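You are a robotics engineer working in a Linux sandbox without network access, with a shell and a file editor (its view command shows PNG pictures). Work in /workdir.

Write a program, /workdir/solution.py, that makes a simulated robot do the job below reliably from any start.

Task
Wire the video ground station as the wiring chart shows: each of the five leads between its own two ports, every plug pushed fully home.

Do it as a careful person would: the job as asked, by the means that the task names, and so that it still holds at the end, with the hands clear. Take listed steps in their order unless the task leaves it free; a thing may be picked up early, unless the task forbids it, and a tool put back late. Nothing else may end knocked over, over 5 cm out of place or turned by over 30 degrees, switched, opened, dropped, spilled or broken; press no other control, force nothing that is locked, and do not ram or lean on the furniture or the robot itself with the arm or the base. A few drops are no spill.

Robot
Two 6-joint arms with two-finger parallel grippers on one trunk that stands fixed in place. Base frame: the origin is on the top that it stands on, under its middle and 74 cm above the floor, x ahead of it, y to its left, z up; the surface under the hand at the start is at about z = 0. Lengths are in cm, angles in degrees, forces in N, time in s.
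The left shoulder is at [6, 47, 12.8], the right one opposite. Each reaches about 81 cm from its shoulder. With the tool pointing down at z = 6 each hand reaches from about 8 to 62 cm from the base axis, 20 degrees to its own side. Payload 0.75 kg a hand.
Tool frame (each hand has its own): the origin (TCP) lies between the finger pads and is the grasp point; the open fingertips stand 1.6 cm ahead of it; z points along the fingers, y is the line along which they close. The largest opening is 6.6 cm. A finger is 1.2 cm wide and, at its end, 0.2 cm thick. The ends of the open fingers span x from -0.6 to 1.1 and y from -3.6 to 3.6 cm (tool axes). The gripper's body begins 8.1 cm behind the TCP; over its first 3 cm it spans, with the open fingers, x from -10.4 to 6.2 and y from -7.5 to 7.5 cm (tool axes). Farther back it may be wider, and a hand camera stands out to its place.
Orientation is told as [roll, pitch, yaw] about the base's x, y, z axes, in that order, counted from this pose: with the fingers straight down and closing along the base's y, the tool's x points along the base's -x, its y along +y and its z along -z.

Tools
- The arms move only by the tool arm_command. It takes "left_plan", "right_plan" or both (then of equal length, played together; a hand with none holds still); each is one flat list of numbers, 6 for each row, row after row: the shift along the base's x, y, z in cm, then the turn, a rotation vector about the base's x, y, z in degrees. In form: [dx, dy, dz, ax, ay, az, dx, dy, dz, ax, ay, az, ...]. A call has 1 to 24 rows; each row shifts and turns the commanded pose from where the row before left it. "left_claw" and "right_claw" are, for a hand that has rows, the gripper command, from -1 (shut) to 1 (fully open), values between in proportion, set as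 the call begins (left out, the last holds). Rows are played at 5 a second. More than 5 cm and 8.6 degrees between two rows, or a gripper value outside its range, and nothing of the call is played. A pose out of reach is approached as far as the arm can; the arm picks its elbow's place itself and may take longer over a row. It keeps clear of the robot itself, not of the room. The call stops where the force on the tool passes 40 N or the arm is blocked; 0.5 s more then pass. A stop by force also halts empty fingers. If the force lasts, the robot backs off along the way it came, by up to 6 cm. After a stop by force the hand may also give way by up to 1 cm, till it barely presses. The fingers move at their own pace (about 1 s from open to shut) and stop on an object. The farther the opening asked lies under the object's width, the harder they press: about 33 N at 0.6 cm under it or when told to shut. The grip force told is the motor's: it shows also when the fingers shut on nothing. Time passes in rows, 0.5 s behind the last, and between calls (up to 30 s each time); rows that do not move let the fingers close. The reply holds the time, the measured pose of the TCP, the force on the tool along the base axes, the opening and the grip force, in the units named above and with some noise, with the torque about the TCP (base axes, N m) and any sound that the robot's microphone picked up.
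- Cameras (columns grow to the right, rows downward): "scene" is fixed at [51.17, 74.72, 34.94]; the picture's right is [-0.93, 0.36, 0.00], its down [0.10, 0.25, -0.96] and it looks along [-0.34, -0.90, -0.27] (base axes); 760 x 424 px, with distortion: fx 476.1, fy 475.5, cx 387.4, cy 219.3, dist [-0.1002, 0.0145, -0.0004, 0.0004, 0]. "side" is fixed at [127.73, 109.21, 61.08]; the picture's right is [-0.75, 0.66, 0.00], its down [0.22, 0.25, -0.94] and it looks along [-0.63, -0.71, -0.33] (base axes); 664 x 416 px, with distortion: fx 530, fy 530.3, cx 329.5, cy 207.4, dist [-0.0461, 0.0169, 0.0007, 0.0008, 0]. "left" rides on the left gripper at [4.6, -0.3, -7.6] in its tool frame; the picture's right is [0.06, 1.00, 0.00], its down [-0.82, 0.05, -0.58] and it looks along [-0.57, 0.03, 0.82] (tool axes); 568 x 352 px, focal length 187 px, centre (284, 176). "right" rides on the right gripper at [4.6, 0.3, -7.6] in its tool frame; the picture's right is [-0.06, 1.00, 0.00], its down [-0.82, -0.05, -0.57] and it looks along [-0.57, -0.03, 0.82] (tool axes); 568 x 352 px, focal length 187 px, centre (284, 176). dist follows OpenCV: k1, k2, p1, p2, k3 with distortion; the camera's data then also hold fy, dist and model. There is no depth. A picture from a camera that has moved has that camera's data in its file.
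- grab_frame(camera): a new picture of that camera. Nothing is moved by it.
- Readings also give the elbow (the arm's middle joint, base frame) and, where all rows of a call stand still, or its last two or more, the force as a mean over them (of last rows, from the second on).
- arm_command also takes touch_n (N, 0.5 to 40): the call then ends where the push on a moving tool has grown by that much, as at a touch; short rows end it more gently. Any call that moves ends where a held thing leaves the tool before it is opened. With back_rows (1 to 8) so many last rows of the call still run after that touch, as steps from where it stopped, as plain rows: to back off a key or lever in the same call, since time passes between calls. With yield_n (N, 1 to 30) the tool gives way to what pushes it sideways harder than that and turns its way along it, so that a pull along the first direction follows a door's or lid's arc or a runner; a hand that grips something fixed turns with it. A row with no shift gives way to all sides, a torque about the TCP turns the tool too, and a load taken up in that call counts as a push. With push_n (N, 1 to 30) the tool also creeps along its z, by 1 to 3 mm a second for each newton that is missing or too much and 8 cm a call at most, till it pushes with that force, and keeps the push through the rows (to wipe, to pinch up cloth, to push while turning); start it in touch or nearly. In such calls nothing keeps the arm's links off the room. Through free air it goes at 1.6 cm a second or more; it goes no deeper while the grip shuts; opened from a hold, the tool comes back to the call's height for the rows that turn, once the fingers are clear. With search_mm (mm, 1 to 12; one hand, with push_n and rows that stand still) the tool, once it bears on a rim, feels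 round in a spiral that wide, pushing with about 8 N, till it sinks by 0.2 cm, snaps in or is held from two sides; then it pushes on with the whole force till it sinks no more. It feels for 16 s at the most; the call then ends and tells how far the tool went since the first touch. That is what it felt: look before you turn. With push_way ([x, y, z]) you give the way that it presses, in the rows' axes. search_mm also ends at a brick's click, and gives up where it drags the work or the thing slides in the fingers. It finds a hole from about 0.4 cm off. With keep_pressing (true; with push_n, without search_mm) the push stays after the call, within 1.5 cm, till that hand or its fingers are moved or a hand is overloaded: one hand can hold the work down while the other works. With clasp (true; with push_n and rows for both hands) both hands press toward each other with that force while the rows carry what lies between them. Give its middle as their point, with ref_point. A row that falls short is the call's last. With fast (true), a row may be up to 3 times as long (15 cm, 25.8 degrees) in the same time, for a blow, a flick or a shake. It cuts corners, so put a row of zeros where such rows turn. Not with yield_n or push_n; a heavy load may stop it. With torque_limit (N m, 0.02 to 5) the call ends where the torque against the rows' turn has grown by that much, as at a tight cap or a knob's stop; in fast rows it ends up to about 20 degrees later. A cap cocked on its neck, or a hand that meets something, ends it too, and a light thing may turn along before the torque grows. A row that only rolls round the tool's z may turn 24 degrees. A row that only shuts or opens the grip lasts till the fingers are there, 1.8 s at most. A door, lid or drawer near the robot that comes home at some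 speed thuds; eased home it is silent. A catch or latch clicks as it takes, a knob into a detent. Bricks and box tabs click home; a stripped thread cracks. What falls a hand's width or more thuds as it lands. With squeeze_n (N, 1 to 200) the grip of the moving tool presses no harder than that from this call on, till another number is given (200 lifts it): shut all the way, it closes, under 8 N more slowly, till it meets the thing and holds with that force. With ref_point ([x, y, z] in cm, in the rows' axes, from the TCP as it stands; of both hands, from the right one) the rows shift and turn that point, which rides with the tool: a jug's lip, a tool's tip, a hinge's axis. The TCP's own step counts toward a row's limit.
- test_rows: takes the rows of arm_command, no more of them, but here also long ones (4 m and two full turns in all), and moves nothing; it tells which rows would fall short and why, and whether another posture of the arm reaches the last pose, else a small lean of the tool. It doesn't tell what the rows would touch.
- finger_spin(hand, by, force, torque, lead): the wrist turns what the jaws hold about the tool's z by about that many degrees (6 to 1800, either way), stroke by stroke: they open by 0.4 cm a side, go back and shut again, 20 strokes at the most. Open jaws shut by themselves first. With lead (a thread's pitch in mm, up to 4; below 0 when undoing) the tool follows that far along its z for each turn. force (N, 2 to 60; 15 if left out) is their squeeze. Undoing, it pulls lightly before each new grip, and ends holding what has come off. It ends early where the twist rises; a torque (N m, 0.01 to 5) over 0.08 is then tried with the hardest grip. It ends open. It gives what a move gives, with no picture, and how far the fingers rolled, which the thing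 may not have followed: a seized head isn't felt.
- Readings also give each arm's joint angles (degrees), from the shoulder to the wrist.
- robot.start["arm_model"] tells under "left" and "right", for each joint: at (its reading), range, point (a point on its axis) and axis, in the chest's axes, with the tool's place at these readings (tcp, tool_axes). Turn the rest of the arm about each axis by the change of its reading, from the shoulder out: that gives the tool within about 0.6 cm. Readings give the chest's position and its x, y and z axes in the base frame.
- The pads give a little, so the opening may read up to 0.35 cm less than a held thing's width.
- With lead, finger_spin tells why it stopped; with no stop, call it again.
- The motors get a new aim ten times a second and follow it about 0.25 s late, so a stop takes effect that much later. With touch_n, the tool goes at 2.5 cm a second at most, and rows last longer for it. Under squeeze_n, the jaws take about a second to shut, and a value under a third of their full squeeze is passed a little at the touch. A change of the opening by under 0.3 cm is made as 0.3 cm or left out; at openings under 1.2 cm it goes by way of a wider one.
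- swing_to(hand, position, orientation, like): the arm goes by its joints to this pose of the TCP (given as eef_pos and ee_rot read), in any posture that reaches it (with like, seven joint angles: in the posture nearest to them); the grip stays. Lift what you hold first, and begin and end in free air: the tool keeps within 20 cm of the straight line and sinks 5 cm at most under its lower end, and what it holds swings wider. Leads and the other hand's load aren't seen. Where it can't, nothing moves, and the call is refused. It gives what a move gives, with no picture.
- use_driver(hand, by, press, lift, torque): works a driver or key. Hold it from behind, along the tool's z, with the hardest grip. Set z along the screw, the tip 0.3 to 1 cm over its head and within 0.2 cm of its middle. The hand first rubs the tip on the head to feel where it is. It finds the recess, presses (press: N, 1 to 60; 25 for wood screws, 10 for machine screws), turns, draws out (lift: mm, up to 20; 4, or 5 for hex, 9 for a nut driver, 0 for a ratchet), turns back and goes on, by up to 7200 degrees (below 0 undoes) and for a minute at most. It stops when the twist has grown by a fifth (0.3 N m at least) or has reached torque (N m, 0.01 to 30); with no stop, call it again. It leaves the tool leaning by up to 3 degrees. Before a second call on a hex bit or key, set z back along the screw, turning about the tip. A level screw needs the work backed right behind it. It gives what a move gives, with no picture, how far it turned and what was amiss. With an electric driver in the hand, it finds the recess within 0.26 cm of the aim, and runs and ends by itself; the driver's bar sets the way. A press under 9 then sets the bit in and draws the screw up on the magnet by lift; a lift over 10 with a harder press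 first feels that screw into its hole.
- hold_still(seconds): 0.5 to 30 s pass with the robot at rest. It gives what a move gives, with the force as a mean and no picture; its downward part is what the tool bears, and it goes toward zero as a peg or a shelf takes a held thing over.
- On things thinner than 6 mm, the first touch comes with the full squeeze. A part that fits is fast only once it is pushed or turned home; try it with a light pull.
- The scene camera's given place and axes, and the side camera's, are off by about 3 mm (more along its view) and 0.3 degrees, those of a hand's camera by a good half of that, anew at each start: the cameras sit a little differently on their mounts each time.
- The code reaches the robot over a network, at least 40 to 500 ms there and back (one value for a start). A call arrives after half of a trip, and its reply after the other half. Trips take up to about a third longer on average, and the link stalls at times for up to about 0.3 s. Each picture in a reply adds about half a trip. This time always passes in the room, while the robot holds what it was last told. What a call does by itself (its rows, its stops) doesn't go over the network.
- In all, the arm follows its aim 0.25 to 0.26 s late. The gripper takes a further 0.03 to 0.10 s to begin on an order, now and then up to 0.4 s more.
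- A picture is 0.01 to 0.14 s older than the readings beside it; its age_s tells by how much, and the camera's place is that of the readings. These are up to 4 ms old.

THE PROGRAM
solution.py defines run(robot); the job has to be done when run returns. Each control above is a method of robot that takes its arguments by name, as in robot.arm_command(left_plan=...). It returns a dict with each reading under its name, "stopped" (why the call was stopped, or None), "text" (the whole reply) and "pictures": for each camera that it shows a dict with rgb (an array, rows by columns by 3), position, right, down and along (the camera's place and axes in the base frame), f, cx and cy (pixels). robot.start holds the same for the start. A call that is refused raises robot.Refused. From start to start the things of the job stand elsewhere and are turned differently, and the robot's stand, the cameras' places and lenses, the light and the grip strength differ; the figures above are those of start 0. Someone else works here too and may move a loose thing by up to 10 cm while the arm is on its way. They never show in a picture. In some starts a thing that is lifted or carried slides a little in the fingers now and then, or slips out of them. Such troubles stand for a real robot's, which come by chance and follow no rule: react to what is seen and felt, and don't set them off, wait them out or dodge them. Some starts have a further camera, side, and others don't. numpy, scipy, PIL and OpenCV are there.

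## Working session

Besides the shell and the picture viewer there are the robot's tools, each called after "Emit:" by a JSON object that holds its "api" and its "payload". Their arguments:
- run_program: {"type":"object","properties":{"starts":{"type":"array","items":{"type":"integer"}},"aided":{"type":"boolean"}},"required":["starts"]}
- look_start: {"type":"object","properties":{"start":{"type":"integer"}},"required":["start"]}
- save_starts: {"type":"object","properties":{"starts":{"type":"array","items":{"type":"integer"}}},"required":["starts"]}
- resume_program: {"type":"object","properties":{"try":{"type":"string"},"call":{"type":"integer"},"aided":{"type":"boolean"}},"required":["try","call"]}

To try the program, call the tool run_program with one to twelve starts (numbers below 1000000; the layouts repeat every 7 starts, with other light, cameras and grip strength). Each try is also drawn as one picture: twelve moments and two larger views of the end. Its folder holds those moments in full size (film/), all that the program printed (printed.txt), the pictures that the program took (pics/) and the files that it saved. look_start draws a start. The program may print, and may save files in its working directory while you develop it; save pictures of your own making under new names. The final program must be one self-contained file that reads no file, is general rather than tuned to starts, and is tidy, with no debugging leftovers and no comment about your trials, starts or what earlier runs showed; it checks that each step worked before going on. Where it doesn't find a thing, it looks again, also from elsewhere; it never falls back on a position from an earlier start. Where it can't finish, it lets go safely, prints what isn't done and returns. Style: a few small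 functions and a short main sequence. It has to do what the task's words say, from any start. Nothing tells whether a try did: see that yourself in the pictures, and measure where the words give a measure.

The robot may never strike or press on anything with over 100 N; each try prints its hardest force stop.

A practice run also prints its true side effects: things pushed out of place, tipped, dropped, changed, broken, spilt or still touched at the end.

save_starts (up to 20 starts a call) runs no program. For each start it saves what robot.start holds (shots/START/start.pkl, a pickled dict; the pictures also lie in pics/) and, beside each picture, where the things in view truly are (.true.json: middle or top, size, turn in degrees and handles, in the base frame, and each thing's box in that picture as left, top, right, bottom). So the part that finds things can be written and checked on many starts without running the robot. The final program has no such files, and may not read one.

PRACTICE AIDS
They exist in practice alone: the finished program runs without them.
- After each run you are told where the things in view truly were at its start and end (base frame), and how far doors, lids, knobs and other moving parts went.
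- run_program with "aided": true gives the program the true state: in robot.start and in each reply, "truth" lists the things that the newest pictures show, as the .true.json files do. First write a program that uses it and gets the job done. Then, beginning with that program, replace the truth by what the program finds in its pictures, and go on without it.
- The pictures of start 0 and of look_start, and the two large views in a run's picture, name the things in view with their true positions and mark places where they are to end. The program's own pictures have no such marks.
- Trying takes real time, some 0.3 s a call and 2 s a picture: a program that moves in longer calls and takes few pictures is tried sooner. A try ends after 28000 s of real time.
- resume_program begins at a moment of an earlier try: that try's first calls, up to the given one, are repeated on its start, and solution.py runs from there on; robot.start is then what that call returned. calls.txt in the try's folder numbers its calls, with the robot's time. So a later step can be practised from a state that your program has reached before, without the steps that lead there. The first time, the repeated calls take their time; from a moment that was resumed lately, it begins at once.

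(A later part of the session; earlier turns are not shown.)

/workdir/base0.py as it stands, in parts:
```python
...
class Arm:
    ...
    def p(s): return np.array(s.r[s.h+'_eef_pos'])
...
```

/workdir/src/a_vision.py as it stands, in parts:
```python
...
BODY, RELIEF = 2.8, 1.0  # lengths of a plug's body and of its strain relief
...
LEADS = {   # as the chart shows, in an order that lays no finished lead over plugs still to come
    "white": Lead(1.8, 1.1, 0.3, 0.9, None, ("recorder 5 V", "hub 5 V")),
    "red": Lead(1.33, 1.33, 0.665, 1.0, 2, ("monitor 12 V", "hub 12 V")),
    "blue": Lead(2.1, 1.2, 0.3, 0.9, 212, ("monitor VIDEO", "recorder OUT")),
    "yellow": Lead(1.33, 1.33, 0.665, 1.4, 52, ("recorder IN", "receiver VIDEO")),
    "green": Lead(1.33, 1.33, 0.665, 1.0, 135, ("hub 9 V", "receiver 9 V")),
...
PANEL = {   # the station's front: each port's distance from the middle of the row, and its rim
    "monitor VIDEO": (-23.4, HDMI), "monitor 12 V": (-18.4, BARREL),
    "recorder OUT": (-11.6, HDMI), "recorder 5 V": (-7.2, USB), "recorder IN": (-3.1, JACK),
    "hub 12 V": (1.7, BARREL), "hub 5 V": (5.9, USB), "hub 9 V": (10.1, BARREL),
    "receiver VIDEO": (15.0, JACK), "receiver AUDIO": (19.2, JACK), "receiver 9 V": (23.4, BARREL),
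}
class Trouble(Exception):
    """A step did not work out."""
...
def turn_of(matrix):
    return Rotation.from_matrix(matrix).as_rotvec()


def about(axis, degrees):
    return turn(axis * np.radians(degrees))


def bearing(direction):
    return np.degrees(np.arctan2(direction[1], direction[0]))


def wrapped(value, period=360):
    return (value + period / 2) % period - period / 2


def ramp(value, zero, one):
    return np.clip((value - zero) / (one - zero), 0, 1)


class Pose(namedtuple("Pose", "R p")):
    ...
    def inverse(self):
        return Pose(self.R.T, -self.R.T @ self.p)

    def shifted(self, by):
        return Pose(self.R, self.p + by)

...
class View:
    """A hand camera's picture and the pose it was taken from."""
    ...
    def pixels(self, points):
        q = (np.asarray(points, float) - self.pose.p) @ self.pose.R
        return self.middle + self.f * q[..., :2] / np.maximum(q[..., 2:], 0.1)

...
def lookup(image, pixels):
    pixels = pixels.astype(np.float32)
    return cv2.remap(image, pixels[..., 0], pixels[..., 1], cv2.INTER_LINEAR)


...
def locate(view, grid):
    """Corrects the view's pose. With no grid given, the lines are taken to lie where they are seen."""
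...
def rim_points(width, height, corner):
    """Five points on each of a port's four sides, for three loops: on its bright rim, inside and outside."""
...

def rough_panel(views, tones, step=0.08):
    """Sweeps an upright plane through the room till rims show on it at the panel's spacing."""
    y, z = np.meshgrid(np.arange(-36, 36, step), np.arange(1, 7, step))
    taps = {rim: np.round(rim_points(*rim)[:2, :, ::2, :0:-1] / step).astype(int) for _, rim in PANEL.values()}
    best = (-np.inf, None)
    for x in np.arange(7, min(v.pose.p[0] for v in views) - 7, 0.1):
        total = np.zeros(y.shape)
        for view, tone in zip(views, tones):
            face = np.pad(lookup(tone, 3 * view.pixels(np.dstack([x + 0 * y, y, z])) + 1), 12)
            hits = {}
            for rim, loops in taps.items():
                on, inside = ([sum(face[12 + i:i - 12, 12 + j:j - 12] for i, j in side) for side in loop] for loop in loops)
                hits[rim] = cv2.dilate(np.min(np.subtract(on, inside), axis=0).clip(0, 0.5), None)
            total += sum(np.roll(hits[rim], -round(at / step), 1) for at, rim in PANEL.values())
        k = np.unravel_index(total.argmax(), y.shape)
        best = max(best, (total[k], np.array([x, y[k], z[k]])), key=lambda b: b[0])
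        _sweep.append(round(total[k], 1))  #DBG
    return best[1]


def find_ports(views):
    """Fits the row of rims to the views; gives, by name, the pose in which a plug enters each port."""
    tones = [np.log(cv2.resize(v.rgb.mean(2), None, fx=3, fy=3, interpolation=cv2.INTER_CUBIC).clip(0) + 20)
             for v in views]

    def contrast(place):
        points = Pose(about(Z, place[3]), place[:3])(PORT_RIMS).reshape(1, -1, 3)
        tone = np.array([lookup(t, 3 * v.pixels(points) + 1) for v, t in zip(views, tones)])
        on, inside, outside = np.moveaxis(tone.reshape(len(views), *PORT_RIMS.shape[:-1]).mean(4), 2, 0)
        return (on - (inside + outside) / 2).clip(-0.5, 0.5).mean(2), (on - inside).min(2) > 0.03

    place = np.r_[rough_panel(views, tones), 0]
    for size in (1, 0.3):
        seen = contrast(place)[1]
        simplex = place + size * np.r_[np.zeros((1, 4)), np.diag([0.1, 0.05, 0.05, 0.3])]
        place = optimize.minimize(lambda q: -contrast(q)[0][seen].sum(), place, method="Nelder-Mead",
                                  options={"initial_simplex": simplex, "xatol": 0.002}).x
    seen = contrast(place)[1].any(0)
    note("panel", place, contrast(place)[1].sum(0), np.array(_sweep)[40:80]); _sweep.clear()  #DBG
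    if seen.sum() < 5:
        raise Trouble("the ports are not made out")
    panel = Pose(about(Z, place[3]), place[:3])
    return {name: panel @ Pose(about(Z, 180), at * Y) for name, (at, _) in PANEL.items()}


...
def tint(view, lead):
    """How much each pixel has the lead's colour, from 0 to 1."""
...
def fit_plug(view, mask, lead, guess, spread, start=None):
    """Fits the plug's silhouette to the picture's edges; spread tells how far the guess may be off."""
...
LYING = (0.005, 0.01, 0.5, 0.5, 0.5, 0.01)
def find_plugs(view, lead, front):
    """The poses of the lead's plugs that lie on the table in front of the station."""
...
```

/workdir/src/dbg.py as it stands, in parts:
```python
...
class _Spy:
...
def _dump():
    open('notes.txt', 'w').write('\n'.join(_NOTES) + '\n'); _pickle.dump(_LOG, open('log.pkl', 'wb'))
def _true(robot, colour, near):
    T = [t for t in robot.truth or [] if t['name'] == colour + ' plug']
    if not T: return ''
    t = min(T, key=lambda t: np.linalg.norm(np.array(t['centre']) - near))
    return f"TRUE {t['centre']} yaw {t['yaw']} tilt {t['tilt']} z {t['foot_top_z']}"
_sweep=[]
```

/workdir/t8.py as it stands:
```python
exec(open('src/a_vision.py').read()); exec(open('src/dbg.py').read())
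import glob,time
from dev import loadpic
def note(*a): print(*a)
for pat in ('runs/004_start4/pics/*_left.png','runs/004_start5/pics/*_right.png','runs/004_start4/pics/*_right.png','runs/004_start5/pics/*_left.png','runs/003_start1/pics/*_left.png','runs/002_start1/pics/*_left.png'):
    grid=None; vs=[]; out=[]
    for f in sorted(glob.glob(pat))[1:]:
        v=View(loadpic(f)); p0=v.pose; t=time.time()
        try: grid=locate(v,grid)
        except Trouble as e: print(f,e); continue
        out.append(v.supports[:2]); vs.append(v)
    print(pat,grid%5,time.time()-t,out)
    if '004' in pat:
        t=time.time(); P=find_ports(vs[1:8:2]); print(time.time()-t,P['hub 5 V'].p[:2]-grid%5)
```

```bash
cd /workdir && python - <<'EOF'
s=open('src/a_vision.py').read()
a=s.index('def rough_panel'); b=s.index('def find_ports')
s=s[:a]+'''def rough_panel(views, tones, step=0.08):
    """Sweeps an upright plane through the room till rims show on it at the panel's spacing."""
    xs = np.arange(7, min(view.pose.p[0] for view in views) - 7, 0.1)
    y, z = np.meshgrid(np.arange(-36, 36, step), np.arange(1, 7, step))
    taps = {rim: np.round(rim_points(*rim)[:, :, ::2, :0:-1] / step).astype(int) for _, rim in PANEL.values()}
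    votes = np.zeros((len(xs), *y.shape), np.float32)
    for x, layer in zip(xs, votes):
        for view, tone in zip(views, tones):
            face = np.pad(lookup(tone, 3 * view.pixels(np.dstack([x + 0 * y, y, z])) + 1), 14) / 3
            hits = {}
            for rim, loops in taps.items():
                on, inside, outside = (np.array([sum(face[14 + i:i - 14, 14 + j:j - 14] for i, j in side)
                                                 for side in loop]) for loop in loops)
                hits[rim] = ramp(on.min(0) - inside.mean(0) - np.ptp(outside, axis=0) / 2, 0, 0.3)
            layer += sum(np.roll(hits[rim], -round(at / step), 1) for at, rim in PANEL.values())
    best, k = votes.max(), np.unravel_index(votes.argmax(), votes.shape)
    votes[tuple(slice(max(i - 8, 0), i + 9) for i in k)] = 0
    note("votes", best, votes.max())  #DBG
    if best < 1.4 * votes.max() + 1:
        raise Trouble("the ports are not made out")
    return np.array([xs[k[0]], y[k[1:]], z[k[1:]]])


'''+s[b:]
s=s.replace('''    seen = contrast(place)[1].any(0)
''','').replace('''    if seen.sum() < 5:
        raise Trouble("the ports are not made out")
    panel''','    panel').replace(", np.array(_sweep)[40:80]); _sweep.clear()",")")
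open('src/a_vision.py','w').write(s)
EOF
time python t8.py | cut -c1-200; python - <<'EOF'
import pickle
L=pickle.load(open('/workdir/runs/004_start4/log.pkl','rb'))
for tag,h,r in L[:4]:
    print(tag,h,{k:v for k,v in r.items() if k not in('pictures','truth')})
print(L[3][2].get('truth'))
print({k:v for k,v in L[3][2]['pictures']['left'].items() if k!='rgb'})
EOF
```

```text
runs/004_start4/pics/*_left.png [0.56 2.47] 0.23579835891723633 [(1153, 4331), (1300, 2966), (909, 1932), (1478, 3031), (1149, 2176), (1620, 3185), (1237, 2480), (1683, 3369), (1191, 2293), (1205, 226
votes 11.0 4.4618654
panel [12.5  -0.08  3.56  0.  ] [0 0 0 0 1 2 1 2 1 2 1]
4.364872694015503 [11.94  3.35]
runs/004_start5/pics/*_right.png [1.64 1.93] 0.18526124954223633 [(1498, 2740), (1501, 2139), (1247, 1746), (1560, 2237), (1074, 1558), (1554, 2314), (923, 1491), (1460, 2331), (962, 1522), (1205, 159
votes 16.616024 5.1484528
panel [13.64 -0.6   3.59 -0.02] [2 3 2 1 3 2 2 3 4 3 2]
3.9211864471435547 [12.    3.37]
runs/004_start4/pics/*_right.png [0.6  1.76] 0.18956303596496582 [(1275, 2599), (1251, 1748), (889, 1350), (1417, 2015), (809, 1320), (1406, 2120), (910, 1454), (1529, 2406), (979, 1527), (989, 1381),
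votes 20.257883 6.7607565
panel [12.61 -0.78  3.61 -0.02] [3 1 1 3 3 3 2 2 2 1 1]
4.0143961906433105 [12.01  3.36]
runs/004_start5/pics/*_left.png [0.48 2.23] 0.18605637550354004 [(1333, 3168), (1268, 2477), (1065, 1714), (1432, 2578), (1105, 1890), (1735, 2994), (1000, 1659), (1671, 2851), (992, 1646), (1004, 198
votes 20.288288 6.2319465
panel [12.48 -0.31  3.6  -0.01] [1 1 2 1 3 3 2 2 2 3 3]
4.205823183059692 [12.    3.36]
runs/003_start1/pics/*_left.png [1.17 2.49] 0.27033185958862305 [(1296, 1935), (1166, 1540), (917, 1203), (908, 1229), (929, 1268), (1258, 1690), (1186, 1683), (994, 1432), (998, 1536), (1103, 1719)]
runs/002_start1/pics/*_left.png [1.36 2.86] 0.2075498104095459 [(1515, 2781), (1476, 2303), (1040, 1383), (929, 1790), (776, 1353)]
swing right {'stopped': None, 'text': 't: 3.6\nleft_eef_pos: [32.75, 13.02, 24.5]\nleft_ee_rot: [0.7, 0.6, -0.3]\nleft_contact_force: [-1.9, 2.4, -2.2]\nleft_torque: [-0.18, -0.07, -0.04]\nleft_opening: 6.59\nleft_grasp_force: 0.1\nleft_joint angles: [51.8, 15.8, 0.0, 65.7, 0.0, 99.4, 51.5]\nleft_elbow: [14.6, 36.09, 40.09]\nright_eef_pos: [27.96, -37.85, 21.64]\nright_ee_rot: [0.5, -0.9, 179.9]\nright_contact_force: [4.2, 1.7, 2.3]\nright_torque: [-0.04, 0.18, -0.01]\nright_opening: 6.59\nright_grasp_force: 0.0\nright_joint angles: [22.7, -22.2, 0.0, 114.6, -0.2, 88.6, -157.2]\nright_elbow: [0.61, -49.31, 42.78]\nchest position: [-0.0, -0.01, 12.79]\nchest axes: [[1.0, 0.0, 0.0], [0.0, 1.0, 0.0], [0.0, 0.0, 1.0]]', 't': 3.6, 'left_eef_pos': [32.75, 13.02, 24.5], 'left_ee_rot': [0.7, 0.6, -0.3], 'left_contact_force': [-1.9, 2.4, -2.2], 'left_torque': [-0.18, -0.07, -0.04], 'left_opening': 6.59, 'left_grasp_force': 0.1, 'left_joint angles': [51.8, 15.8, 0.0, 65.7, 0.0, 99.4, 51.5], 'left_elbow': [14.6, 36.09, 40.09], 'right_eef_pos':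 [27.96, -37.85, 21.64], 'right_ee_rot': [0.5, -0.9, 179.9], 'right_contact_force': [4.2, 1.7, 2.3], 'right_torque': [-0.04, 0.18, -0.01], 'right_opening': 6.59, 'right_grasp_force': 0.0, 'right_joint angles': [22.7, -22.2, 0.0, 114.6, -0.2, 88.6, -157.2], 'right_elbow': [0.61, -49.31, 42.78], 'chest position': [-0.0, -0.01, 12.79], 'chest axes': [[1.0, 0.0, 0.0], [0.0, 1.0, 0.0], [0.0, 0.0, 1.0]]}
swing left {'stopped': None, 'text': 't: 6.9\nleft_eef_pos: [28.22, 14.95, 20.96]\nleft_ee_rot: [-1.4, -1.0, -179.8]\nleft_contact_force: [2.8, -4.8, 0.4]\nleft_torque: [-0.05, -0.12, 0.02]\nleft_opening: 6.59\nleft_grasp_force: 0.1\nleft_joint angles: [55.3, 7.1, 0.0, 84.7, 0.0, 89.9, -124.6]\nleft_elbow: [11.48, 39.11, 41.81]\nright_eef_pos: [27.93, -37.87, 21.61]\nright_ee_rot: [0.6, -0.9, 179.9]\nright_contact_force: [3.6, 1.5, 2.4]\nright_torque: [-0.05, 0.17, -0.05]\nright_opening: 6.59\nright_grasp_force: 0.1\nright_joint angles: [22.7, -22.3, 0.0, 114.7, -0.2, 88.6, -157.2]\nright_elbow: [0.61, -49.31, 42.78]\nchest position: [-0.0, -0.01, 12.79]\nchest axes: [[1.0, 0.0, 0.0], [0.0, 1.0, 0.0], [0.0, 0.0, 1.0]]', 't': 6.9, 'left_eef_pos': [28.22, 14.95, 20.96], 'left_ee_rot': [-1.4, -1.0, -179.8], 'left_contact_force': [2.8, -4.8, 0.4], 'left_torque': [-0.05, -0.12, 0.02], 'left_opening': 6.59, 'left_grasp_force': 0.1, 'left_joint angles': [55.3, 7.1, 0.0, 84.7, 0.0, 89.9, -124.6], 'left_elbow': [11.48, 39.11, 41.81], 'right_eef_pos': [27.93, -37.87, 21.61], 'right_ee_rot': [0.6, -0.9, 179.9], 'right_contact_force': [3.6, 1.5, 2.4], 'right_torque': [-0.05, 0.17, -0.05], 'right_opening': 6.59, 'right_grasp_force': 0.1, 'right_joint angles': [22.7, -22.3, 0.0, 114.7, -0.2, 88.6, -157.2], 'right_elbow': [0.61, -49.31, 42.78], 'chest position': [-0.0, -0.01, 12.79], 'chest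 axes': [[1.0, 0.0, 0.0], [0.0, 1.0, 0.0], [0.0, 0.0, 1.0]]}
survey left {'stopped': None, 'text': "t: 8.2\nleft_eef_pos: [27.73, 13.93, 20.09]\nleft_ee_rot: [0.1, 9.8, 179.8]\nleft_contact_force: [2.8, -7.2, 1.8]\nleft_torque: [0.05, 0.12, 0.03]\nleft_opening: 6.59\nleft_grasp_force: 0.1\nleft_joint angles: [61.0, 3.7, 0.0, 91.3, -8.7, 80.2, -118.2]\nleft_elbow: [9.78, 40.09, 42.39]\nright_eef_pos: [27.93, -37.87, 21.6]\nright_ee_rot: [0.6, -0.9, 179.9]\nright_contact_force: [3.9, 2.1, 1.9]\nright_torque: [-0.03, 0.13, -0.01]\nright_opening: 6.59\nright_grasp_force: 0.0\nright_joint angles: [22.7, -22.3, 0.0, 114.7, -0.2, 88.6, -157.2]\nright_elbow: [0.61, -49.31, 42.78]\nleft joints allow a turn about the tool's z of: [50.0, -290.0]\nchest position: [-0.0, -0.01, 12.79]\nchest axes: [[1.0, 0.0, 0.0], [0.0, 1.0, 0.0], [0.0, 0.0, 1.0]]", 't': 8.2, 'left_eef_pos': [27.73, 13.93, 20.09], 'left_ee_rot': [0.1, 9.8, 179.8], 'left_contact_force': [2.8, -7.2, 1.8], 'left_torque': [0.05, 0.12, 0.03], 'left_opening': 6.59, 'left_grasp_force': 0.1, 'left_joint angles': [61.0, 3.7, 0.0, 91.3, -8.7, 80.2, -118.2], 'left_elbow': [9.78, 40.09, 42.39], 'right_eef_pos': [27.93, -37.87, 21.6], 'right_ee_rot': [0.6, -0.9, 179.9], 'right_contact_force': [3.9, 2.1, 1.9], 'right_torque': [-0.03, 0.13, -0.01], 'right_opening': 6.59, 'right_grasp_force': 0.0, 'right_joint angles': [22.7, -22.3, 0.0, 114.7, -0.2, 88.6, -157.2], 'right_elbow': [0.61, -49.31, 42.78], "left joints allow a turn about the tool's z of": [50.0, -290.0], 'chest position': [-0.0, -0.01, 12.79], 'chest axes': [[1.0, 0.0, 0.0], [0.0, 1.0, 0.0], [0.0, 0.0, 1.0]]}
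grab left {'stopped': None, 'text': 'taken', 'taken': ''}
[{'name': 'blue lead', 'centre': [28.8, -26.5, 0.3], 'corners': [[19.8, -27.8, 0.6], [33.8, -30.4, 0.2], [35.0, -24.8, 0.2], [21.0, -21.7, 0.6]], 'top_z': 0.6}, {'name': 'blue plug', 'centre': [17.7, -27.3, 0.6], 'size': [2.1, 1.2, 4.7], 'yaw': 78.0, 'tilt': 90, 'foot_top_z': [0.0, 1.2]}, {'name': 'blue plug', 'centre': [18.9, -21.3, 0.6], 'size': [2.1, 1.2, 4.7], 'yaw': 78.0, 'tilt': 90, 'foot_top_z': [0.0, 1.2]}, {'name': 'red lead', 'centre': [35.3, -11.0, 0.3], 'corners': [[26.3, -11.7, 0.6], [28.8, -17.4, 0.6], [41.8, -10.8, 0.2], [39.0, -5.5, 0.2]], 'top_z': 0.6}, {'name': 'red plug', 'centre': [26.9, -18.3, 0.6], 'size': [1.3, 1.3, 4.8], 'yaw': 114.0, 'tilt': 90, 'foot_top_z': [0.0, 1.3]}, {'name': 'red plug', 'centre': [24.3, -12.6, 0.6], 'size': [1.3, 1.3, 4.8], 'yaw': 114.0, 'tilt': 90, 'foot_top_z': [0.0, 1.3]}, {'name': 'white lead', 'centre': [31.7, 2.5, 0.2], 'corners': [[22.8, 0.8, 0.5], [26.0, -4.5, 0.5], [37.9, 2.0, 0.2], [34.8, 8.2, 0.2]], 'top_z': 0.5}, {'name': 'white plug', 'centre': [24.1, -5.6, 0.5], 'size': [1.8, 1.1, 4.7], 'yaw': 121.0, 'tilt': 90, 'foot_top_z': [-0.1, 1.1]}, {'name': 'white plug', 'centre': [21.0, -0.3, 0.5], 'size': [1.8, 1.1, 4.7], 'yaw': 121.0, 'tilt': 90, 'foot_top_z': [-0.1, 1.1]}, {'name': 'yellow lead', 'centre': [34.2, 13.9, 0.3], 'corners': [[25.1, 13.6, 0.6], [27.5, 7.8, 0.6], [40.7, 13.9, 0.2], [38.0, 19.2, 0.2]], 'top_z': 0.6}, {'name': 'yellow plug', 'centre': [25.2, 6.9, 0.6], 'size': [1.3, 1.3, 5.2], 'yaw': 112.0, 'tilt': 90, 'foot_top_z': [0.0, 1.3]}, {'name': 'yellow plug', 'centre': [22.9, 12.7, 0.6], 'size': [1.3, 1.3, 5.2], 'yaw': 112.0, 'tilt': 90, 'foot_top_z': [0.0, 1.3]}, {'name': 'green lead', 'centre': [27.9, 26.7, 0.3], 'corners': [[19.0, 24.9,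 0.6], [32.4, 22.4, 0.2], [33.9, 29.2, 0.2], [20.0, 31.1, 0.6]], 'top_z': 0.6}, {'name': 'green plug', 'centre': [16.9, 25.3, 0.6], 'size': [1.3, 1.3, 4.8], 'yaw': 81.0, 'tilt': 90, 'foot_top_z': [0.0, 1.3]}, {'name': 'green plug', 'centre': [17.8, 31.4, 0.6], 'size': [1.3, 1.3, 4.8], 'yaw': 81.0, 'tilt': 90, 'foot_top_z': [0.0, 1.3]}]
{'position': array([31.06, 14.3 , 28.37]), 'right': array([ 0.0541, -0.9985,  0.0122]), 'down': array([-0.904 , -0.0437,  0.4254]), 'along': array([-0.4242, -0.034 , -0.905 ]), 'f': 187.2, 'cx': 284.0, 'cy': 176.0, 'age_s': 0.043}
real	0m38.886s
user	0m36.578s
sys	0m0.400s
```

```bash
cd /workdir && cat > src/b_motion.py <<'EOF'


# ---------------------------------------------------------------- the hands

DOWN = np.diag([-1.0, 1, -1])
WIDEST = 6.6


def leaning(heading, tilt, place):
    """A tool pose whose fingers lean toward the heading, with the camera behind them."""
    return Pose(about(Z, heading) @ about(Y, -tilt) @ DOWN, np.array(place, float))


GRIP = leaning(0, 30, [0, 0, 0]).inverse().shifted([0.7, 0, 1.05])  # a held plug, in the tool's frame


class Hand:
    """One arm, steered by where its camera finds it on the mat."""

    def __init__(self, robot, side):
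        self.robot, self.side, self.sign = robot, side, 1 if side == "left" else -1
        self.take(robot.start)
        self.mount = self.read.inverse() @ View(robot.start["pictures"][side]).pose
        self.twist, self.offset = np.eye(3), np.zeros(3)
        self.grid = self.ports = None

    def take(self, reply):
        angles = Rotation.from_euler("xyz", reply[self.side + "_ee_rot"], degrees=True)
        self.read = Pose(angles.as_matrix() @ DOWN, np.array(reply[self.side + "_eef_pos"], float))
        self.opening = reply[self.side + "_opening"]
        self.force = np.array(reply[self.side + "_contact_force"], float)
        self.joints = reply[self.side + "_joint angles"]
        self.stopped = reply.get("stopped")

    @property
    def pose(self):
        return Pose(self.twist @ self.read.R, self.read.p + self.offset)

    def look(self):
        view = View(self.robot.grab_frame(camera=self.side)["pictures"][self.side])
        self.read = view.pose @ self.mount.inverse()
        view.pose = self.pose @ self.mount
        self.grid = locate(view, self.grid)
        true = view.pose @ self.mount.inverse()
        self.twist, self.offset = true.R @ self.read.R.T, true.p - self.read.p
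        note("look", self.robot.n, view.supports[:2], "tcp", true.p, "twist", np.degrees(turn_of(self.twist)), "off", self.offset)  #DBG
        return view

    def rows(self, path, step=2.5):
        rows, last = [], self.pose
        for pose in path:
            shift, swing = pose.p - last.p, np.degrees(turn_of(pose.R @ last.R.T))
            count = int(max(np.linalg.norm(shift) / step, np.linalg.norm(swing) / 8)) + 1
            rows += [np.r_[shift, swing] / count] * count
            last = pose
        return rows

    def play(self, rows, **options):
        for first in range(0, len(rows), 24):
            plan = {self.side + "_plan": [float(n) for n in np.ravel(rows[first:first + 24])]}
            self.take(self.robot.arm_command(**plan, **options))
            if self.stopped:
                return

    def move(self, *path, step=2.5, **options):
        self.play(self.rows(path, step), **options)

    def grip(self, opening):
        self.play([np.zeros(6)] * 2, **{self.side + "_claw": 2 * opening / WIDEST - 1})

    def park(self):
        self.take(self.robot.swing_to(hand=self.side, position=[28, 36 * self.sign, 22], orientation=[0, 0, 180]))
EOF
cat > src/x1.py <<'EOF'

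def err(a,b):
    return np.r_[a.p-b.p, np.degrees(turn_of(a.R@b.R.T))]
def tr(robot,hand,colour,pose):
    off=np.r_[wrapped(hand.grid-[0.5,2.0],5),0]; lead=LEADS[colour]
    c=pose([(lead.pin-1)/2,0,0])-off
    return f"est {c} hd {bearing(pose.R[:,0])%360-90:.1f} "+_true(robot,colour,c)
def survey(hand):
    hand.move(leaning(180,0,[26,14*hand.sign,13])); hand.look()
    views=[]
    for y in (22,16,10,4,-2):
        hand.move(leaning(180,25,[20,y*hand.sign,9] if y%12!=4 else [17,y*hand.sign,6.5])); views.append(hand.look())
    hand.ports=find_ports(views)
    note('port',hand.ports['hub 5 V'].p-np.r_[hand.grid,0])
HELD=(0.01,0.02,0.05,0.3,0.2,0.03)
def job(robot,hand,colour,port,y0):
    lead=LEADS[colour]; port=hand.ports[port]
    hand.move(leaning(180,15,[24,y0,10])); v=hand.look()
    plugs=find_plugs(v,lead,port.p[0])
    for p in plugs: note('plug',tr(robot,hand,colour,p))
    plug=min(plugs,key=lambda p:abs(p.p[1]-port.p[1]))
    hand.grip(lead.width+1.3)
    for h in (4,1.6,0.6,0.3,0,-0.2):
        hand.move((plug@GRIP.inverse()).shifted(h*Z)); v=hand.look()
        if h>1:
            plug,q=fit_plug(v,tint(v,lead),lead,plug,LYING); note('refit',q,tr(robot,hand,colour,plug))
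        note('h',h,'err',err(hand.pose@GRIP,plug))
    hand.grip(0); v=hand.look()
    guess=Pose(about(Z,bearing((hand.pose@GRIP).R[:,0])),plug.p)
    plug,q=fit_plug(v,tint(v,lead),lead,guess,(0.005,0.01,0.1,0.3,0.3,0.01)); note('held',q,tr(robot,hand,colour,plug))
    grip=hand.pose.inverse()@plug; note('grip',err(grip,GRIP))
    tip=grip@Pose(np.eye(3),X*(BODY/2+lead.pin))
    def check():
        v=hand.look(); p,q=fit_plug(v,tint(v,lead),lead,hand.pose@grip,HELD)
        o=(hand.pose@grip).inverse()@p
        note('inhand',q,o.p,np.degrees(turn_of(o.R)),tr(robot,hand,colour,hand.pose@grip))
    hand.move(hand.pose.shifted(5*Z)); check()
    at=lambda d:(port@tip.inverse()).shifted(d*X)
    hand.move(at(4).shifted(3*Z),at(4)); check()
    hand.move(at(2)); check()
    hand.move(at(0.5),step=0.5)
    for k in range(4):
        check(); note('STROKE err',err(hand.pose@tip,port))
        hand.move(at(2),at(0.5),step=0.5)
    check(); note('STROKE err',err(hand.pose@tip,port))
    for k in range(12):
        hand.play([np.r_[-0.15,0,0,0,0,0]]*2+[np.zeros(6)]*2); check(); note('PUSH err',err(hand.pose@tip,port))
        if hand.force[0]>30 or hand.stopped: break
    hand.grip(lead.width+1.2); hand.look()
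    hand.move(hand.pose.shifted([1.5,0,3])); v=hand.look()
    note('after',tr(robot,hand,colour,port@Pose(np.eye(3),-X*BODY/2)))
    hand.move(hand.pose.shifted([3,0,4]))
def run(robot):
    robot=_Spy(robot)
    try:
        L,R=Hand(robot,'left'),Hand(robot,'right')
        R.park(); L.park()
        survey(L)
        job(robot,L,'green','receiver 9 V',25)
        job(robot,L,'yellow','receiver VIDEO',11)
        L.move(leaning(180,0,[28,36,22]))
        survey(R)
        job(robot,R,'white','recorder 5 V',-3)
        job(robot,R,'blue','monitor VIDEO',-26)
    finally: _dump()
EOF
cat src/a_vision.py src/b_motion.py src/dbg.py src/x1.py > solution.py; python -c "exec(open('solution.py').read())"
```

```text
(no output)
```

Emit:
{"api": "run_program", "payload": {"starts": [2,4,6], "aided": true}}

```text
start 2: the program ran to its end; ended at 311 s after 275 calls; force stops 0; side effects: none; picture: runs/005_start2/film.png
truly, at the start (base frame, cm): blue lead middle [34.3, -25.0, 0.4]; blue plug middle [26.4, -31.1, 0.6], turned 107.0 degrees; blue plug middle [22.1, -25.6, 0.6], turned 99.0 degrees; red lead middle [33.8, -21.8, 0.3]; red plug middle [22.9, -19.3, 0.6], turned 61.0 degrees; red plug middle [26.0, -13.9, 0.6], turned 60.0 degrees; white lead middle [31.6, 1.0, 0.2]; white plug middle [21.7, -4.1, 0.5], turned 101.0 degrees; white plug middle [20.5, 2.0, 0.5], turned 101.0 degrees; yellow lead middle [29.2, 14.7, 0.3]; yellow plug middle [19.1, 9.7, 0.6], turned 100.0 degrees; yellow plug middle [18.0, 15.8, 0.6], turned 100.0 degrees; green lead middle [30.0, 33.0, 0.3]; green plug middle [22.1, 25.2, 0.6], turned 118.0 degrees; green plug middle [19.1, 30.7, 0.6], turned 118.0 degrees
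truly, at the end (base frame, cm): blue lead middle [29.2, -24.7, 0.9]; blue plug middle [25.3, -32.7, 0.6], turned 110.0 degrees; blue plug middle [14.4, -23.9, 3.4], turned 90.0 degrees; red lead middle [33.8, -21.8, 0.4]; red plug middle [22.9, -19.3, 0.6], turned 61.0 degrees; red plug middle [26.0, -13.9, 0.6], turned 60.0 degrees; white lead middle [28.5, -5.7, 0.2]; white plug middle [16.1, -8.1, 0.5], turned 87.0 degrees; white plug middle [20.3, 1.7, 0.5], turned 77.0 degrees; yellow lead middle [26.6, 15.7, 1.0]; yellow plug middle [14.3, 14.5, 3.5], turned 90.0 degrees; yellow plug middle [17.9, 15.8, 0.6], turned 105.0 degrees; green lead middle [27.1, 25.8, 0.9]; green plug middle [14.4, 23.0, 3.5], turned 92.0 degrees; green plug middle [19.0, 30.5, 0.6], turned 95.0 degrees; wiring chart middle [-18.9, 2.8, 13.3], turned 82.0 degrees

start 4: the program ran to its end; ended at 354 s after 275 calls; force stops 1, the hardest at 49 N; side effects: none; picture: runs/005_start4/film.png
truly, at the start (base frame, cm): blue lead middle [28.8, -26.5, 0.3]; blue plug middle [17.7, -27.3, 0.6], turned 78.0 degrees; blue plug middle [18.9, -21.3, 0.6], turned 78.0 degrees; red lead middle [35.3, -11.0, 0.3]; red plug middle [26.9, -18.3, 0.6], turned 114.0 degrees; red plug middle [24.3, -12.6, 0.6], turned 114.0 degrees; white lead middle [31.7, 2.5, 0.2]; white plug middle [24.1, -5.6, 0.5], turned 121.0 degrees; white plug middle [21.0, -0.3, 0.5], turned 121.0 degrees; yellow lead middle [34.2, 13.9, 0.3]; yellow plug middle [25.2, 6.9, 0.6], turned 112.0 degrees; yellow plug middle [22.9, 12.7, 0.6], turned 112.0 degrees; green lead middle [27.9, 26.7, 0.3]; green plug middle [16.9, 25.3, 0.6], turned 81.0 degrees; green plug middle [17.8, 31.4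, 0.6], turned 81.0 degrees
truly, at the end (base frame, cm): blue lead middle [27.3, -25.9, 0.3]; blue plug middle [17.7, -27.3, 0.6], turned 78.0 degrees; blue plug middle [16.1, -24.4, 0.6], turned 95.0 degrees; red lead middle [35.3, -11.0, 0.3]; red plug middle [26.9, -18.3, 0.6], turned 114.0 degrees; red plug middle [24.3, -12.6, 0.6], turned 114.0 degrees; white lead middle [27.8, -6.6, 1.0]; white plug middle [14.6, -7.9, 3.4], turned 86.0 degrees; white plug middle [20.6, -0.7, 0.5], turned 85.0 degrees; yellow lead middle [28.9, 15.3, 1.0]; yellow plug middle [25.2, 6.9, 0.6], turned 113.0 degrees; yellow plug middle [14.3, 14.5, 3.5], turned 91.0 degrees; green lead middle [27.9, 26.7, 0.3]; green plug middle [16.9, 25.4, 0.6], turned 82.0 degrees; green plug middle [17.8, 31.4, 0.6], turned 81.0 degrees

start 6: the program ran to its end; ended at 300 s after 275 calls; force stops 0; side effects: none; picture: runs/005_start6/film.png
truly, at the start (base frame, cm): blue lead middle [30.1, -25.7, 0.3]; blue plug middle [19.8, -29.7, 0.6], turned 96.0 degrees; blue plug middle [19.1, -23.5, 0.6], turned 93.0 degrees; red lead middle [28.1, -16.5, 0.3]; red plug middle [17.2, -19.3, 0.6], turned 87.0 degrees; red plug middle [17.6, -13.1, 0.6], turned 87.0 degrees; white lead middle [28.0, 0.0, 0.3]; white plug middle [16.9, -3.1, 0.5], turned 91.0 degrees; white plug middle [17.8, 3.2, 0.5], turned 91.0 degrees; yellow lead middle [31.3, 8.8, 0.4]; yellow plug middle [20.1, 10.2, 0.6], turned 66.0 degrees; yellow plug middle [22.3, 15.9, 0.6], turned 67.0 degrees; green lead middle [33.3, 22.6, 0.3]; green plug middle [22.2, 21.3, 0.6], turned 80.0 degrees; green plug middle [23.2, 27.4, 0.6], turned 80.0 degrees
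truly, at the end (base frame, cm): blue lead middle [27.3, -24.9, 1.0]; blue plug middle [19.8, -29.7, 0.6], turned 95.0 degrees; blue plug middle [14.4, -24.0, 3.4], turned 88.0 degrees; red lead middle [28.1, -16.5, 0.3]; red plug middle [17.2, -19.3, 0.6], turned 87.0 degrees; red plug middle [17.6, -13.1, 0.6], turned 87.0 degrees; white lead middle [26.6, -0.4, 0.3]; white plug middle [15.6, -7.0, 0.5], turned 108.0 degrees; white plug middle [16.6, 3.5, 0.5], turned 95.0 degrees; yellow lead middle [26.8, 10.2, 1.3]; yellow plug middle [19.1, 10.4, 0.6], turned 57.0 degrees; yellow plug middle [14.3, 14.5, 3.5], turned 89.0 degrees; green lead middle [28.4, 22.2, 0.9]; green plug middle [14.4, 22.9, 3.5], turned 91.0 degrees; green plug middle [23.2, 27.6, 0.6], turned 86.0 degrees; wiring chart middle [-16.3, -1.2, 13.3], turned 91.0 degrees
```

```bash
cd /workdir && cut -c1-190 runs/005_start2/notes.txt | sed -n 14,130p
```

```text
look 14 (1518, 2348) tcp [19.87 -2.48  8.75] twist [ 0.9  -0.11  0.37] off [ 0.07  0.09 -0.32]
votes 26.24 6.55
panel [12.39 -0.46  3.6   0.01] [1 2 2 3 3 4 2 1 3 4 2]
port [12.01  3.38  3.6 ]
  #15 t=28 l 12x [  4.13  27.48   1.25   0.08 -10.02   0.23] p=[23.92, 24.74, 10.6] r=[1.3, -15.6, 179.6] F=[3.9, -4.1, 0.5] o=6.61 
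look 16 (1143, 2256) tcp [24.1  24.81 10.55] twist [0.6  0.21 0.47] off [0.   0.02 0.  ]
cand [18.9  30.74  0.66] -152.95 0.48 0.96
cand [21.86 25.24  0.66] -151.98 0.69 0.96
plug est [19.02 30.68  0.66] hd 117.0 TRUE [19.1, 30.7, 0.6] yaw 118.0 tilt 90 z [0.0, 1.3]
plug est [21.97 25.18  0.66] hd 118.0 TRUE [22.1, 25.2, 0.6] yaw 118.0 tilt 90 z [0.0, 1.3]
  #17 t=30 l 2x [0. 0. 0. 0. 0. 0.] p=[23.9, 24.8, 10.6] r=[1.3, -15.6, 179.6] F=[1.6, -2.2, -1.3] o=2.6 
  #18 t=32 l 4x [-2.12  0.38 -4.68 -2.88 14.02 27.37] p=[21.82, 25.29, 6.48] r=[1.5, -28.6, -153.7] F=[0.6, 0.0, 2.6] o=2.6 
look 19 (1161, 1699) tcp [22.01 25.47  6.38] twist [0.53 0.33 0.32] off [-0.01  0.12 -0.03]
refit 0.80 est [21.99 25.16  0.67] hd 117.9 TRUE [22.1, 25.2, 0.6] yaw 118.0 tilt 90 z [0.0, 1.3]
h 4 err [ 0.24  0.28  4.46  0.09 -1.5  -0.37]
  #20 t=33 l 2x [-0.2  -0.28 -2.86 -0.09  1.5   0.37] p=[21.66, 25.0, 3.71] r=[0.8, -30.0, -152.4] F=[1.7, 0.2, 3.8] o=2.6 
look 21 (793, 1270) tcp [21.86 25.18  3.6 ] twist [0.51 0.36 0.36] off [-0.02  0.15 -0.01]
refit 0.78 est [22.01 25.17  0.67] hd 118.0 TRUE [22.1, 25.2, 0.6] yaw 118.0 tilt 90 z [0.0, 1.3]
h 1.60 err [ 0.04 -0.01  1.68 -0.01 -0.04  0.36]
  #22 t=35 l 1x [-0.03  0.01 -1.08  0.01  0.04 -0.36] p=[21.56, 25.09, 2.67] r=[0.8, -30.0, -152.5] F=[1.2, -1.0, 2.4] o=2.6 
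look 23 (745, 1229) tcp [21.73 25.28  2.55] twist [0.58 0.3  0.36] off [ 0.    0.16 -0.02]
h 0.60 err [-0.09  0.09  0.63  0.04 -0.15  0.25]
  #24 t=36 l 1x [ 0.09 -0.09 -0.33 -0.04  0.15 -0.25] p=[21.32, 25.16, 2.07] r=[0.0, -30.7, -152.6] F=[-2.1, 2.9, 1.9] o=2.6 
look 25 (699, 1131) tcp [21.54 25.36  2.  ] twist [0.61 0.24 0.3 ] off [ 0.    0.15 -0.02]
h 0.30 err [-0.3   0.18  0.07  0.37  0.74 -0.28]
  #26 t=38 l 1x [ 0.29 -0.17 -0.07 -0.37 -0.74  0.28] p=[21.61, 25.01, 1.96] r=[0.5, -30.2, -152.7] F=[-3.7, 3.1, 0.8] o=2.6 
look 27 (698, 1109) tcp [21.82 25.21  1.9 ] twist [0.6  0.28 0.3 ] off [ 0.01  0.16 -0.02]
h 0 err [-0.01  0.02 -0.02  0.18  0.09 -0.11]
  #28 t=39 l 1x [ 0.   -0.02 -0.18 -0.18 -0.09  0.11] p=[21.68, 24.94, 1.92] r=[0.8, -30.1, -152.8] F=[-2.8, 3.2, 3.8] o=2.58 
look 29 (689, 1066) tcp [21.9  25.09  1.83] twist [0.61 0.25 0.31] off [ 0.03  0.15 -0.02]
h -0.20 err [ 0.08 -0.1  -0.09 -0.09 -0.1   0.01]
  #30 t=41 l 2x [0. 0. 0. 0. 0. 0.] p=[21.71, 24.89, 1.91] r=[0.9, -30.2, -152.7] F=[-0.6, 3.6, 7.3] o=1.15 
look 31 (697, 1118) tcp [21.9  25.1   1.83] twist [0.6  0.27 0.32] off [ 0.02  0.14 -0.02]
held 0.49 est [22.03 25.12  0.67] hd 118.2 TRUE [22.1, 25.2, 0.7] yaw 118.0 tilt 90 z [0.0, 1.3]
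grip [-0.08 -0.06 -0.07  0.06  0.03 -0.14]
  #32 t=43 l 3x [0. 0. 5. 0. 0. 0.] p=[21.5, 25.01, 6.21] r=[0.4, -30.5, -152.5] F=[-0.2, 0.1, -4.2] o=1.15 
look 33 (1130, 1583) tcp [21.68 25.19  6.12] twist [0.53 0.36 0.36] off [ 0.01  0.14 -0.04]
inhand 0.49 [-0.02 -0.   -0.  ] [-0.01 -0.08 -0.04] est [21.79 25.21  4.96] hd 118.1 TRUE [21.9, 25.3, 5.0] yaw 118.0 tilt 90 z [4.3, 5.6]
  #34 t=46 l 6x [ -2.94  -2.31  -1.36  -0.33  -0.63 -28.07] p=[19.21, 22.43, 5.66] r=[2.1, -29.5, 178.8] F=[1.1, 0.1, 2.8] o=1.15 
look 35 (1049, 1633) tcp [19.4  22.48  5.55] twist [0.75 0.12 0.36] off [ 0.01  0.06 -0.04]
inhand 0.38 [-0.02 -0.01 -0.01] [-0.01 -0.19  0.38] est [19.58 22.47  4.38] hd 90.3 TRUE [19.7, 22.5, 4.4] yaw 90.0 tilt 90 z [3.7, 5.1]
  #36 t=47 l 2x [-2.67  0.39 -0.78  0.87  0.48 -0.24] p=[16.51, 22.79, 4.33] r=[0.4, -30.5, 178.9] F=[4.9, -4.2, -1.7] o=1.15 
look 37 (1123, 1731) tcp [16.72 22.87  4.18] twist [0.77 0.18 0.38] off [ 0.03  0.06 -0.08]
inhand 0.32 [ 0.01 -0.   -0.01] [-0.01 -0.13  0.19] est [16.87 22.88  3.02] hd 89.6 TRUE [16.9, 22.9, 3.0] yaw 90.0 tilt 91 z [2.4, 3.7]
  #38 t=49 l 4x [-1.48  0.    0.59 -0.55 -0.64  0.37] p=[14.97, 22.84, 4.99] r=[0.9, -30.0, 179.3] F=[3.0, -5.1, -1.4] o=1.15 
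look 39 (993, 1656) tcp [15.17 22.9   4.86] twist [0.83 0.13 0.4 ] off [ 0.04  0.05 -0.08]
inhand 0.38 [ 0.  0. -0.] [-0.01 -0.4   0.41] est [15.33 22.9   3.7 ] hd 90.2 TRUE [15.4, 23.0, 3.7] yaw 90.0 tilt 90 z [3.1, 4.4]
STROKE err [0.43 0.02 0.1  0.15 0.06 0.2 ]
  #40 t=52 l 8x [ 0.07 -0.02 -0.1  -0.15 -0.06 -0.2 ] p=[14.99, 22.85, 4.87] r=[1.2, -29.7, 178.9] F=[4.4, -4.7, -2.2] o=1.15 
look 41 (971, 1656) tcp [15.19 22.93  4.74] twist [0.82 0.17 0.38] off [ 0.05  0.08 -0.07]
inhand 0.38 [ 0.02  0.   -0.  ] [-0.01 -0.36  0.29] est [15.36 22.92  3.58] hd 90.0 TRUE [15.4, 23.0, 3.6] yaw 90.0 tilt 90 z [2.9, 4.3]
STROKE err [ 0.46  0.05 -0.03 -0.05 -0.14 -0.03]
  #42 t=55 l 8x [ 0.05 -0.05  0.02  0.05  0.14  0.03] p=[15.07, 22.89, 4.93] r=[1.2, -29.7, 178.9] F=[4.7, -3.9, -2.5] o=1.15 
look 43 (969, 1682) tcp [15.28 22.96  4.8 ] twist [0.82 0.14 0.39] off [ 0.03  0.09 -0.06]
inhand 0.40 [-0.  0. -0.] [-0.01 -0.31  0.29] est [15.45 22.96  3.64] hd 90.0 TRUE [15.5, 23.0, 3.7] yaw 90.0 tilt 90 z [3.0, 4.3]
STROKE err [ 0.54  0.09  0.03 -0.05 -0.15 -0.04]
  #44 t=58 l 7x [-0.04 -0.09 -0.03  0.05  0.15  0.04] p=[14.95, 22.77, 4.9] r=[1.1, -29.7, 178.9] F=[3.9, -4.7, -1.8] o=1.15 
look 45 (1003, 1657) tcp [15.18 22.88  4.77] twist [0.81 0.14 0.38] off [ 0.03  0.05 -0.09]
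inhand 0.42 [-0.01  0.   -0.  ] [-0.   -0.35  0.23] est [15.35 22.87  3.61] hd 90.0 TRUE [15.4, 22.9, 3.6] yaw 90.0 tilt 90 z [3.0, 4.3]
STROKE err [ 0.44  0.    0.   -0.04 -0.16 -0.05]
  #46 t=61 l 8x [ 0.06  0.   -0.01  0.04  0.16  0.05] p=[15.01, 22.79, 4.96] r=[1.0, -30.0, 179.1] F=[4.2, -4.0, -1.9] o=1.15 
look 47 (999, 1653) tcp [15.25 22.86  4.82] twist [0.79 0.16 0.39] off [ 0.04  0.08 -0.08]
inhand 0.40 [-0.  0.  0.] [-0.   -0.36  0.23] est [15.41 22.86  3.66] hd 90.1 TRUE [15.5, 22.9, 3.7] yaw 90.0 tilt 90 z [3.0, 4.3]
STROKE err [ 0.51 -0.02  0.06  0.05  0.11  0.08]
  #48 t=63 l 4x [-0.3  0.   0.   0.   0.   0. ] p=[14.68, 22.78, 4.89] r=[1.0, -30.0, 179.1] F=[3.6, -3.9, -1.9] o=1.15 
look 49 (1012, 1701) tcp [14.91 22.86  4.75] twist [0.81 0.17 0.37] off [ 0.01  0.06 -0.08]
inhand 0.39 [0.04 0.   0.  ] [-0.01 -0.54  0.05] est [15.07 22.86  3.58] hd 90.0 TRUE [15.1, 22.9, 3.6] yaw 90.0 tilt 90 z [2.9, 4.2]
PUSH err [ 0.16 -0.02 -0.02  0.07  0.1   0.04]
  #50 t=65 l 4x [-0.3  0.   0.   0.   0.   0. ] p=[14.46, 22.71, 4.99] r=[1.1, -29.9, 179.0] F=[3.9, -3.6, -2.3] o=1.15 
look 51 (1035, 1697) tcp [14.7  22.78  4.85] twist [0.79 0.1  0.36] off [ 0.04  0.08 -0.08]
inhand 0.45 [0.04 0.   0.  ] [-0.01 -0.64  0.26] est [14.86 22.78  3.69] hd 90.0 TRUE [14.9, 22.8, 3.7] yaw 90.0 tilt 90 z [3.0, 4.4]
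PUSH err [-0.04 -0.09  0.08  0.02 -0.05  0.03]
  #52 t=67 l 4x [-0.3  0.   0.   0.   0.   0. ] p=[14.34, 22.8, 4.9] r=[1.0, -29.7, 179.3] F=[5.9, -4.2, -2.3] o=1.15 
look 53 (1040, 1695) tcp [14.57 22.86  4.77] twist [0.83 0.11 0.4 ] off [ 0.04  0.07 -0.08]
inhand 0.42 [0.05 0.01 0.  ] [-0.   -0.48  0.1 ] est [14.74 22.87  3.6 ] hd 90.2 TRUE [14.8, 22.9, 3.6] yaw 90.0 tilt 89 z [2.9, 4.3]
PUSH err [-0.17 -0.02 -0.01  0.07 -0.2   0.22]
  #54 t=69 l 4x [-0.3  0.   0.   0.   0.   0. ] p=[14.29, 22.81, 4.9] r=[1.1, -29.6, 179.5] F=[6.6, -4.7, -1.7] o=1.15 
look 55 (1041, 1690) tcp [14.51 22.87  4.77] twist [0.82 0.11 0.38] off [ 0.05  0.08 -0.07]
inhand 0.43 [0.05 0.01 0.01] [ 0.   -0.58  0.1 ] est [14.68 22.88  3.61] hd 90.5 TRUE [14.8, 22.9, 3.6] yaw 90.0 tilt 89 z [2.9, 4.3]
PUSH err [-0.22 -0.02 -0.01 -0.01 -0.38  0.46]
  #56 t=71 l 4x [-0.3  0.   0.   0.   0.   0. ] p=[14.2, 22.81, 4.93] r=[1.2, -29.3, 179.8] F=[8.2, -4.8, -2.6] o=1.15 
look 57 (1055, 1745) tcp [14.42 22.89  4.79] twist [0.83 0.11 0.39] off [ 0.04  0.08 -0.09]
inhand 0.45 [0.05 0.01 0.01] [ 0.   -0.62  0.02] est [14.6  22.89  3.62] hd 90.8 TRUE [14.7, 22.9, 3.6] yaw 91.0 tilt 89 z [2.9, 4.3]
PUSH err [-0.31 -0.02 -0.01 -0.09 -0.65  0.84]
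  #58 t=73 l 4x [-0.3  0.   0.   0.   0.   0. ] p=[14.14, 22.83, 4.95] r=[1.2, -29.1, -180.0] F=[10.3, -3.5, -2.9] o=1.15 
look 59 (1070, 1793) tcp [14.35 22.9   4.79] twist [0.83 0.12 0.39] off [ 0.06  0.07 -0.08]
inhand 0.47 [0.05 0.01 0.01] [ 0.   -0.61  0.11] est [14.53 22.9   3.63] hd 91.1 TRUE [14.6, 22.9, 3.6] yaw 91.0 tilt 89 z [2.9, 4.4]
PUSH err [-0.37 -0.02 -0.01 -0.08 -0.86  1.09]
  #60 t=76 l 4x [-0.3  0.   0.   0.   0.   0. ] p=[13.99, 22.83, 4.95] r=[1.3, -28.9, -179.8] F=[10.4, -4.7, -2.3] o=1.15 
look 61 (1081, 1774) tcp [14.23 22.91  4.8 ] twist [0.83 0.09 0.37] off [ 0.03  0.08 -0.08]
inhand 0.48 [0.03 0.01 0.01] [-0.   -0.42  0.15] est [14.42 22.91  3.64] hd 91.3 TRUE [14.5, 23.0, 3.7] yaw 91.0 tilt 88 z [2.9, 4.4]
PUSH err [-0.48 -0.02 -0.01 -0.15 -1.11  1.28]
  #62 t=78 l 4x [-0.3  0.   0.   0.   0.   0. ] p=[13.96, 22.84, 4.96] r=[1.4, -28.6, -179.6] F=[12.9, -5.0, -2.7] o=1.15 
look 63 (1083, 1768) tcp [14.19 22.92  4.81] twist [0.83 0.09 0.4 ] off [ 0.05  0.07 -0.08]
inhand 0.46 [0.03 0.01 0.01] [-0.01 -0.5   0.22] est [14.38 22.92  3.65] hd 91.6 TRUE [14.5, 23.0, 3.7] yaw 91.0 tilt 88 z [2.9, 4.4]
PUSH err [-0.52 -0.02 -0.01 -0.22 -1.36  1.54]
  #64 t=80 l 4x [-0.3  0.   0.   0.   0.   0. ] p=[13.9, 22.84, 4.96] r=[1.5, -28.3, -179.3] F=[14.7, -3.5, -3.0] o=1.15 
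look 65 (1093, 1764) tcp [14.14 22.94  4.82] twist [0.83 0.11 0.39] off [ 0.03  0.09 -0.11]
inhand 0.44 [0.05 0.01 0.01] [ 0.   -0.48  0.16] est [14.34 22.93  3.66] hd 91.9 TRUE [14.4, 23.0, 3.7] yaw 92.0 tilt 88 z [2.9, 4.4]
PUSH err [-0.56 -0.02 -0.01 -0.33 -1.67  1.87]
  #66 t=82 l 4x [-0.3  0.   0.   0.   0.   0. ] p=[13.86, 22.85, 4.97] r=[1.6, -28.0, -179.1] F=[17.3, -3.9, -3.0] o=1.15 
look 67 (1096, 1796) tcp [14.1  22.95  4.83] twist [0.84 0.1  0.39] off [ 0.03  0.09 -0.09]
inhand 0.47 [0.03 0.01 0.01] [-0.01 -0.44  0.09] est [14.3  22.94  3.67] hd 92.2 TRUE [14.4, 23.0, 3.7] yaw 92.0 tilt 88 z [2.9, 4.4]
PUSH err [-0.6  -0.03 -0.01 -0.41 -1.96  2.18]
  #68 t=84 l 4x [-0.3  0.   0.   0.   0.   0. ] p=[13.85, 22.87, 4.98] r=[1.6, -27.9, -178.8] F=[19.4, -3.5, -2.7] o=1.15 
look 69 (1100, 1768) tcp [14.08 22.95  4.84] twist [0.84 0.07 0.38] off [ 0.04  0.1  -0.09]
inhand 0.46 [0.02 0.02 0.01] [-0.   -0.49  0.29] est [14.28 22.95  3.68] hd 92.5 TRUE [14.4, 23.0, 3.7] yaw 92.0 tilt 87 z [2.9, 4.5]
PUSH err [-0.62 -0.03 -0.02 -0.41 -2.13  2.45]
  #70 t=86 l 4x [-0.3  0.   0.   0.   0.   0. ] p=[13.83, 22.88, 4.99] r=[1.9, -27.4, -178.6] F=[22.0, -4.6, -3.7] o=1.15 
look 71 (1114, 1861) tcp [14.06 22.97  4.85] twist [0.85 0.11 0.39] off [ 0.04  0.1  -0.09]
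inhand 0.50 [0.02 0.01 0.01] [-0.   -0.45  0.17] est [14.27 22.96  3.69] hd 92.8 TRUE [14.3, 23.0, 3.7] yaw 93.0 tilt 87 z [2.9, 4.5]
PUSH err [-0.63 -0.03 -0.02 -0.65 -2.56  2.81]
  #72 t=88 l 2x [0. 0. 0. 0. 0. 0.] p=[13.45, 22.43, 5.06] r=[3.0, -27.6, -179.4] F=[17.1, -9.3, -8.6] o=2.35 
look 73 (1105, 1773) tcp [13.69 22.55  4.91] twist [0.82 0.07 0.41] off [ 0.02  0.1  -0.09]
  #74 t=90 l 2x [1.5 0.  3.  0.  0.  0. ] p=[13.45, 23.11, 7.29] r=[0.7, -29.2, 179.4] F=[7.8, -2.0, -14.2] o=2.52 
look 75 (937, 1580) tcp [13.68 23.18  7.19] twist [0.82 0.02 0.36] off [ 0.02  0.06 -0.12]
after est [13.9  22.88  3.6 ] hd 90.0 TRUE [14.4, 23.0, 3.5] yaw 92.0 tilt 93 z [2.7, 4.2]
```

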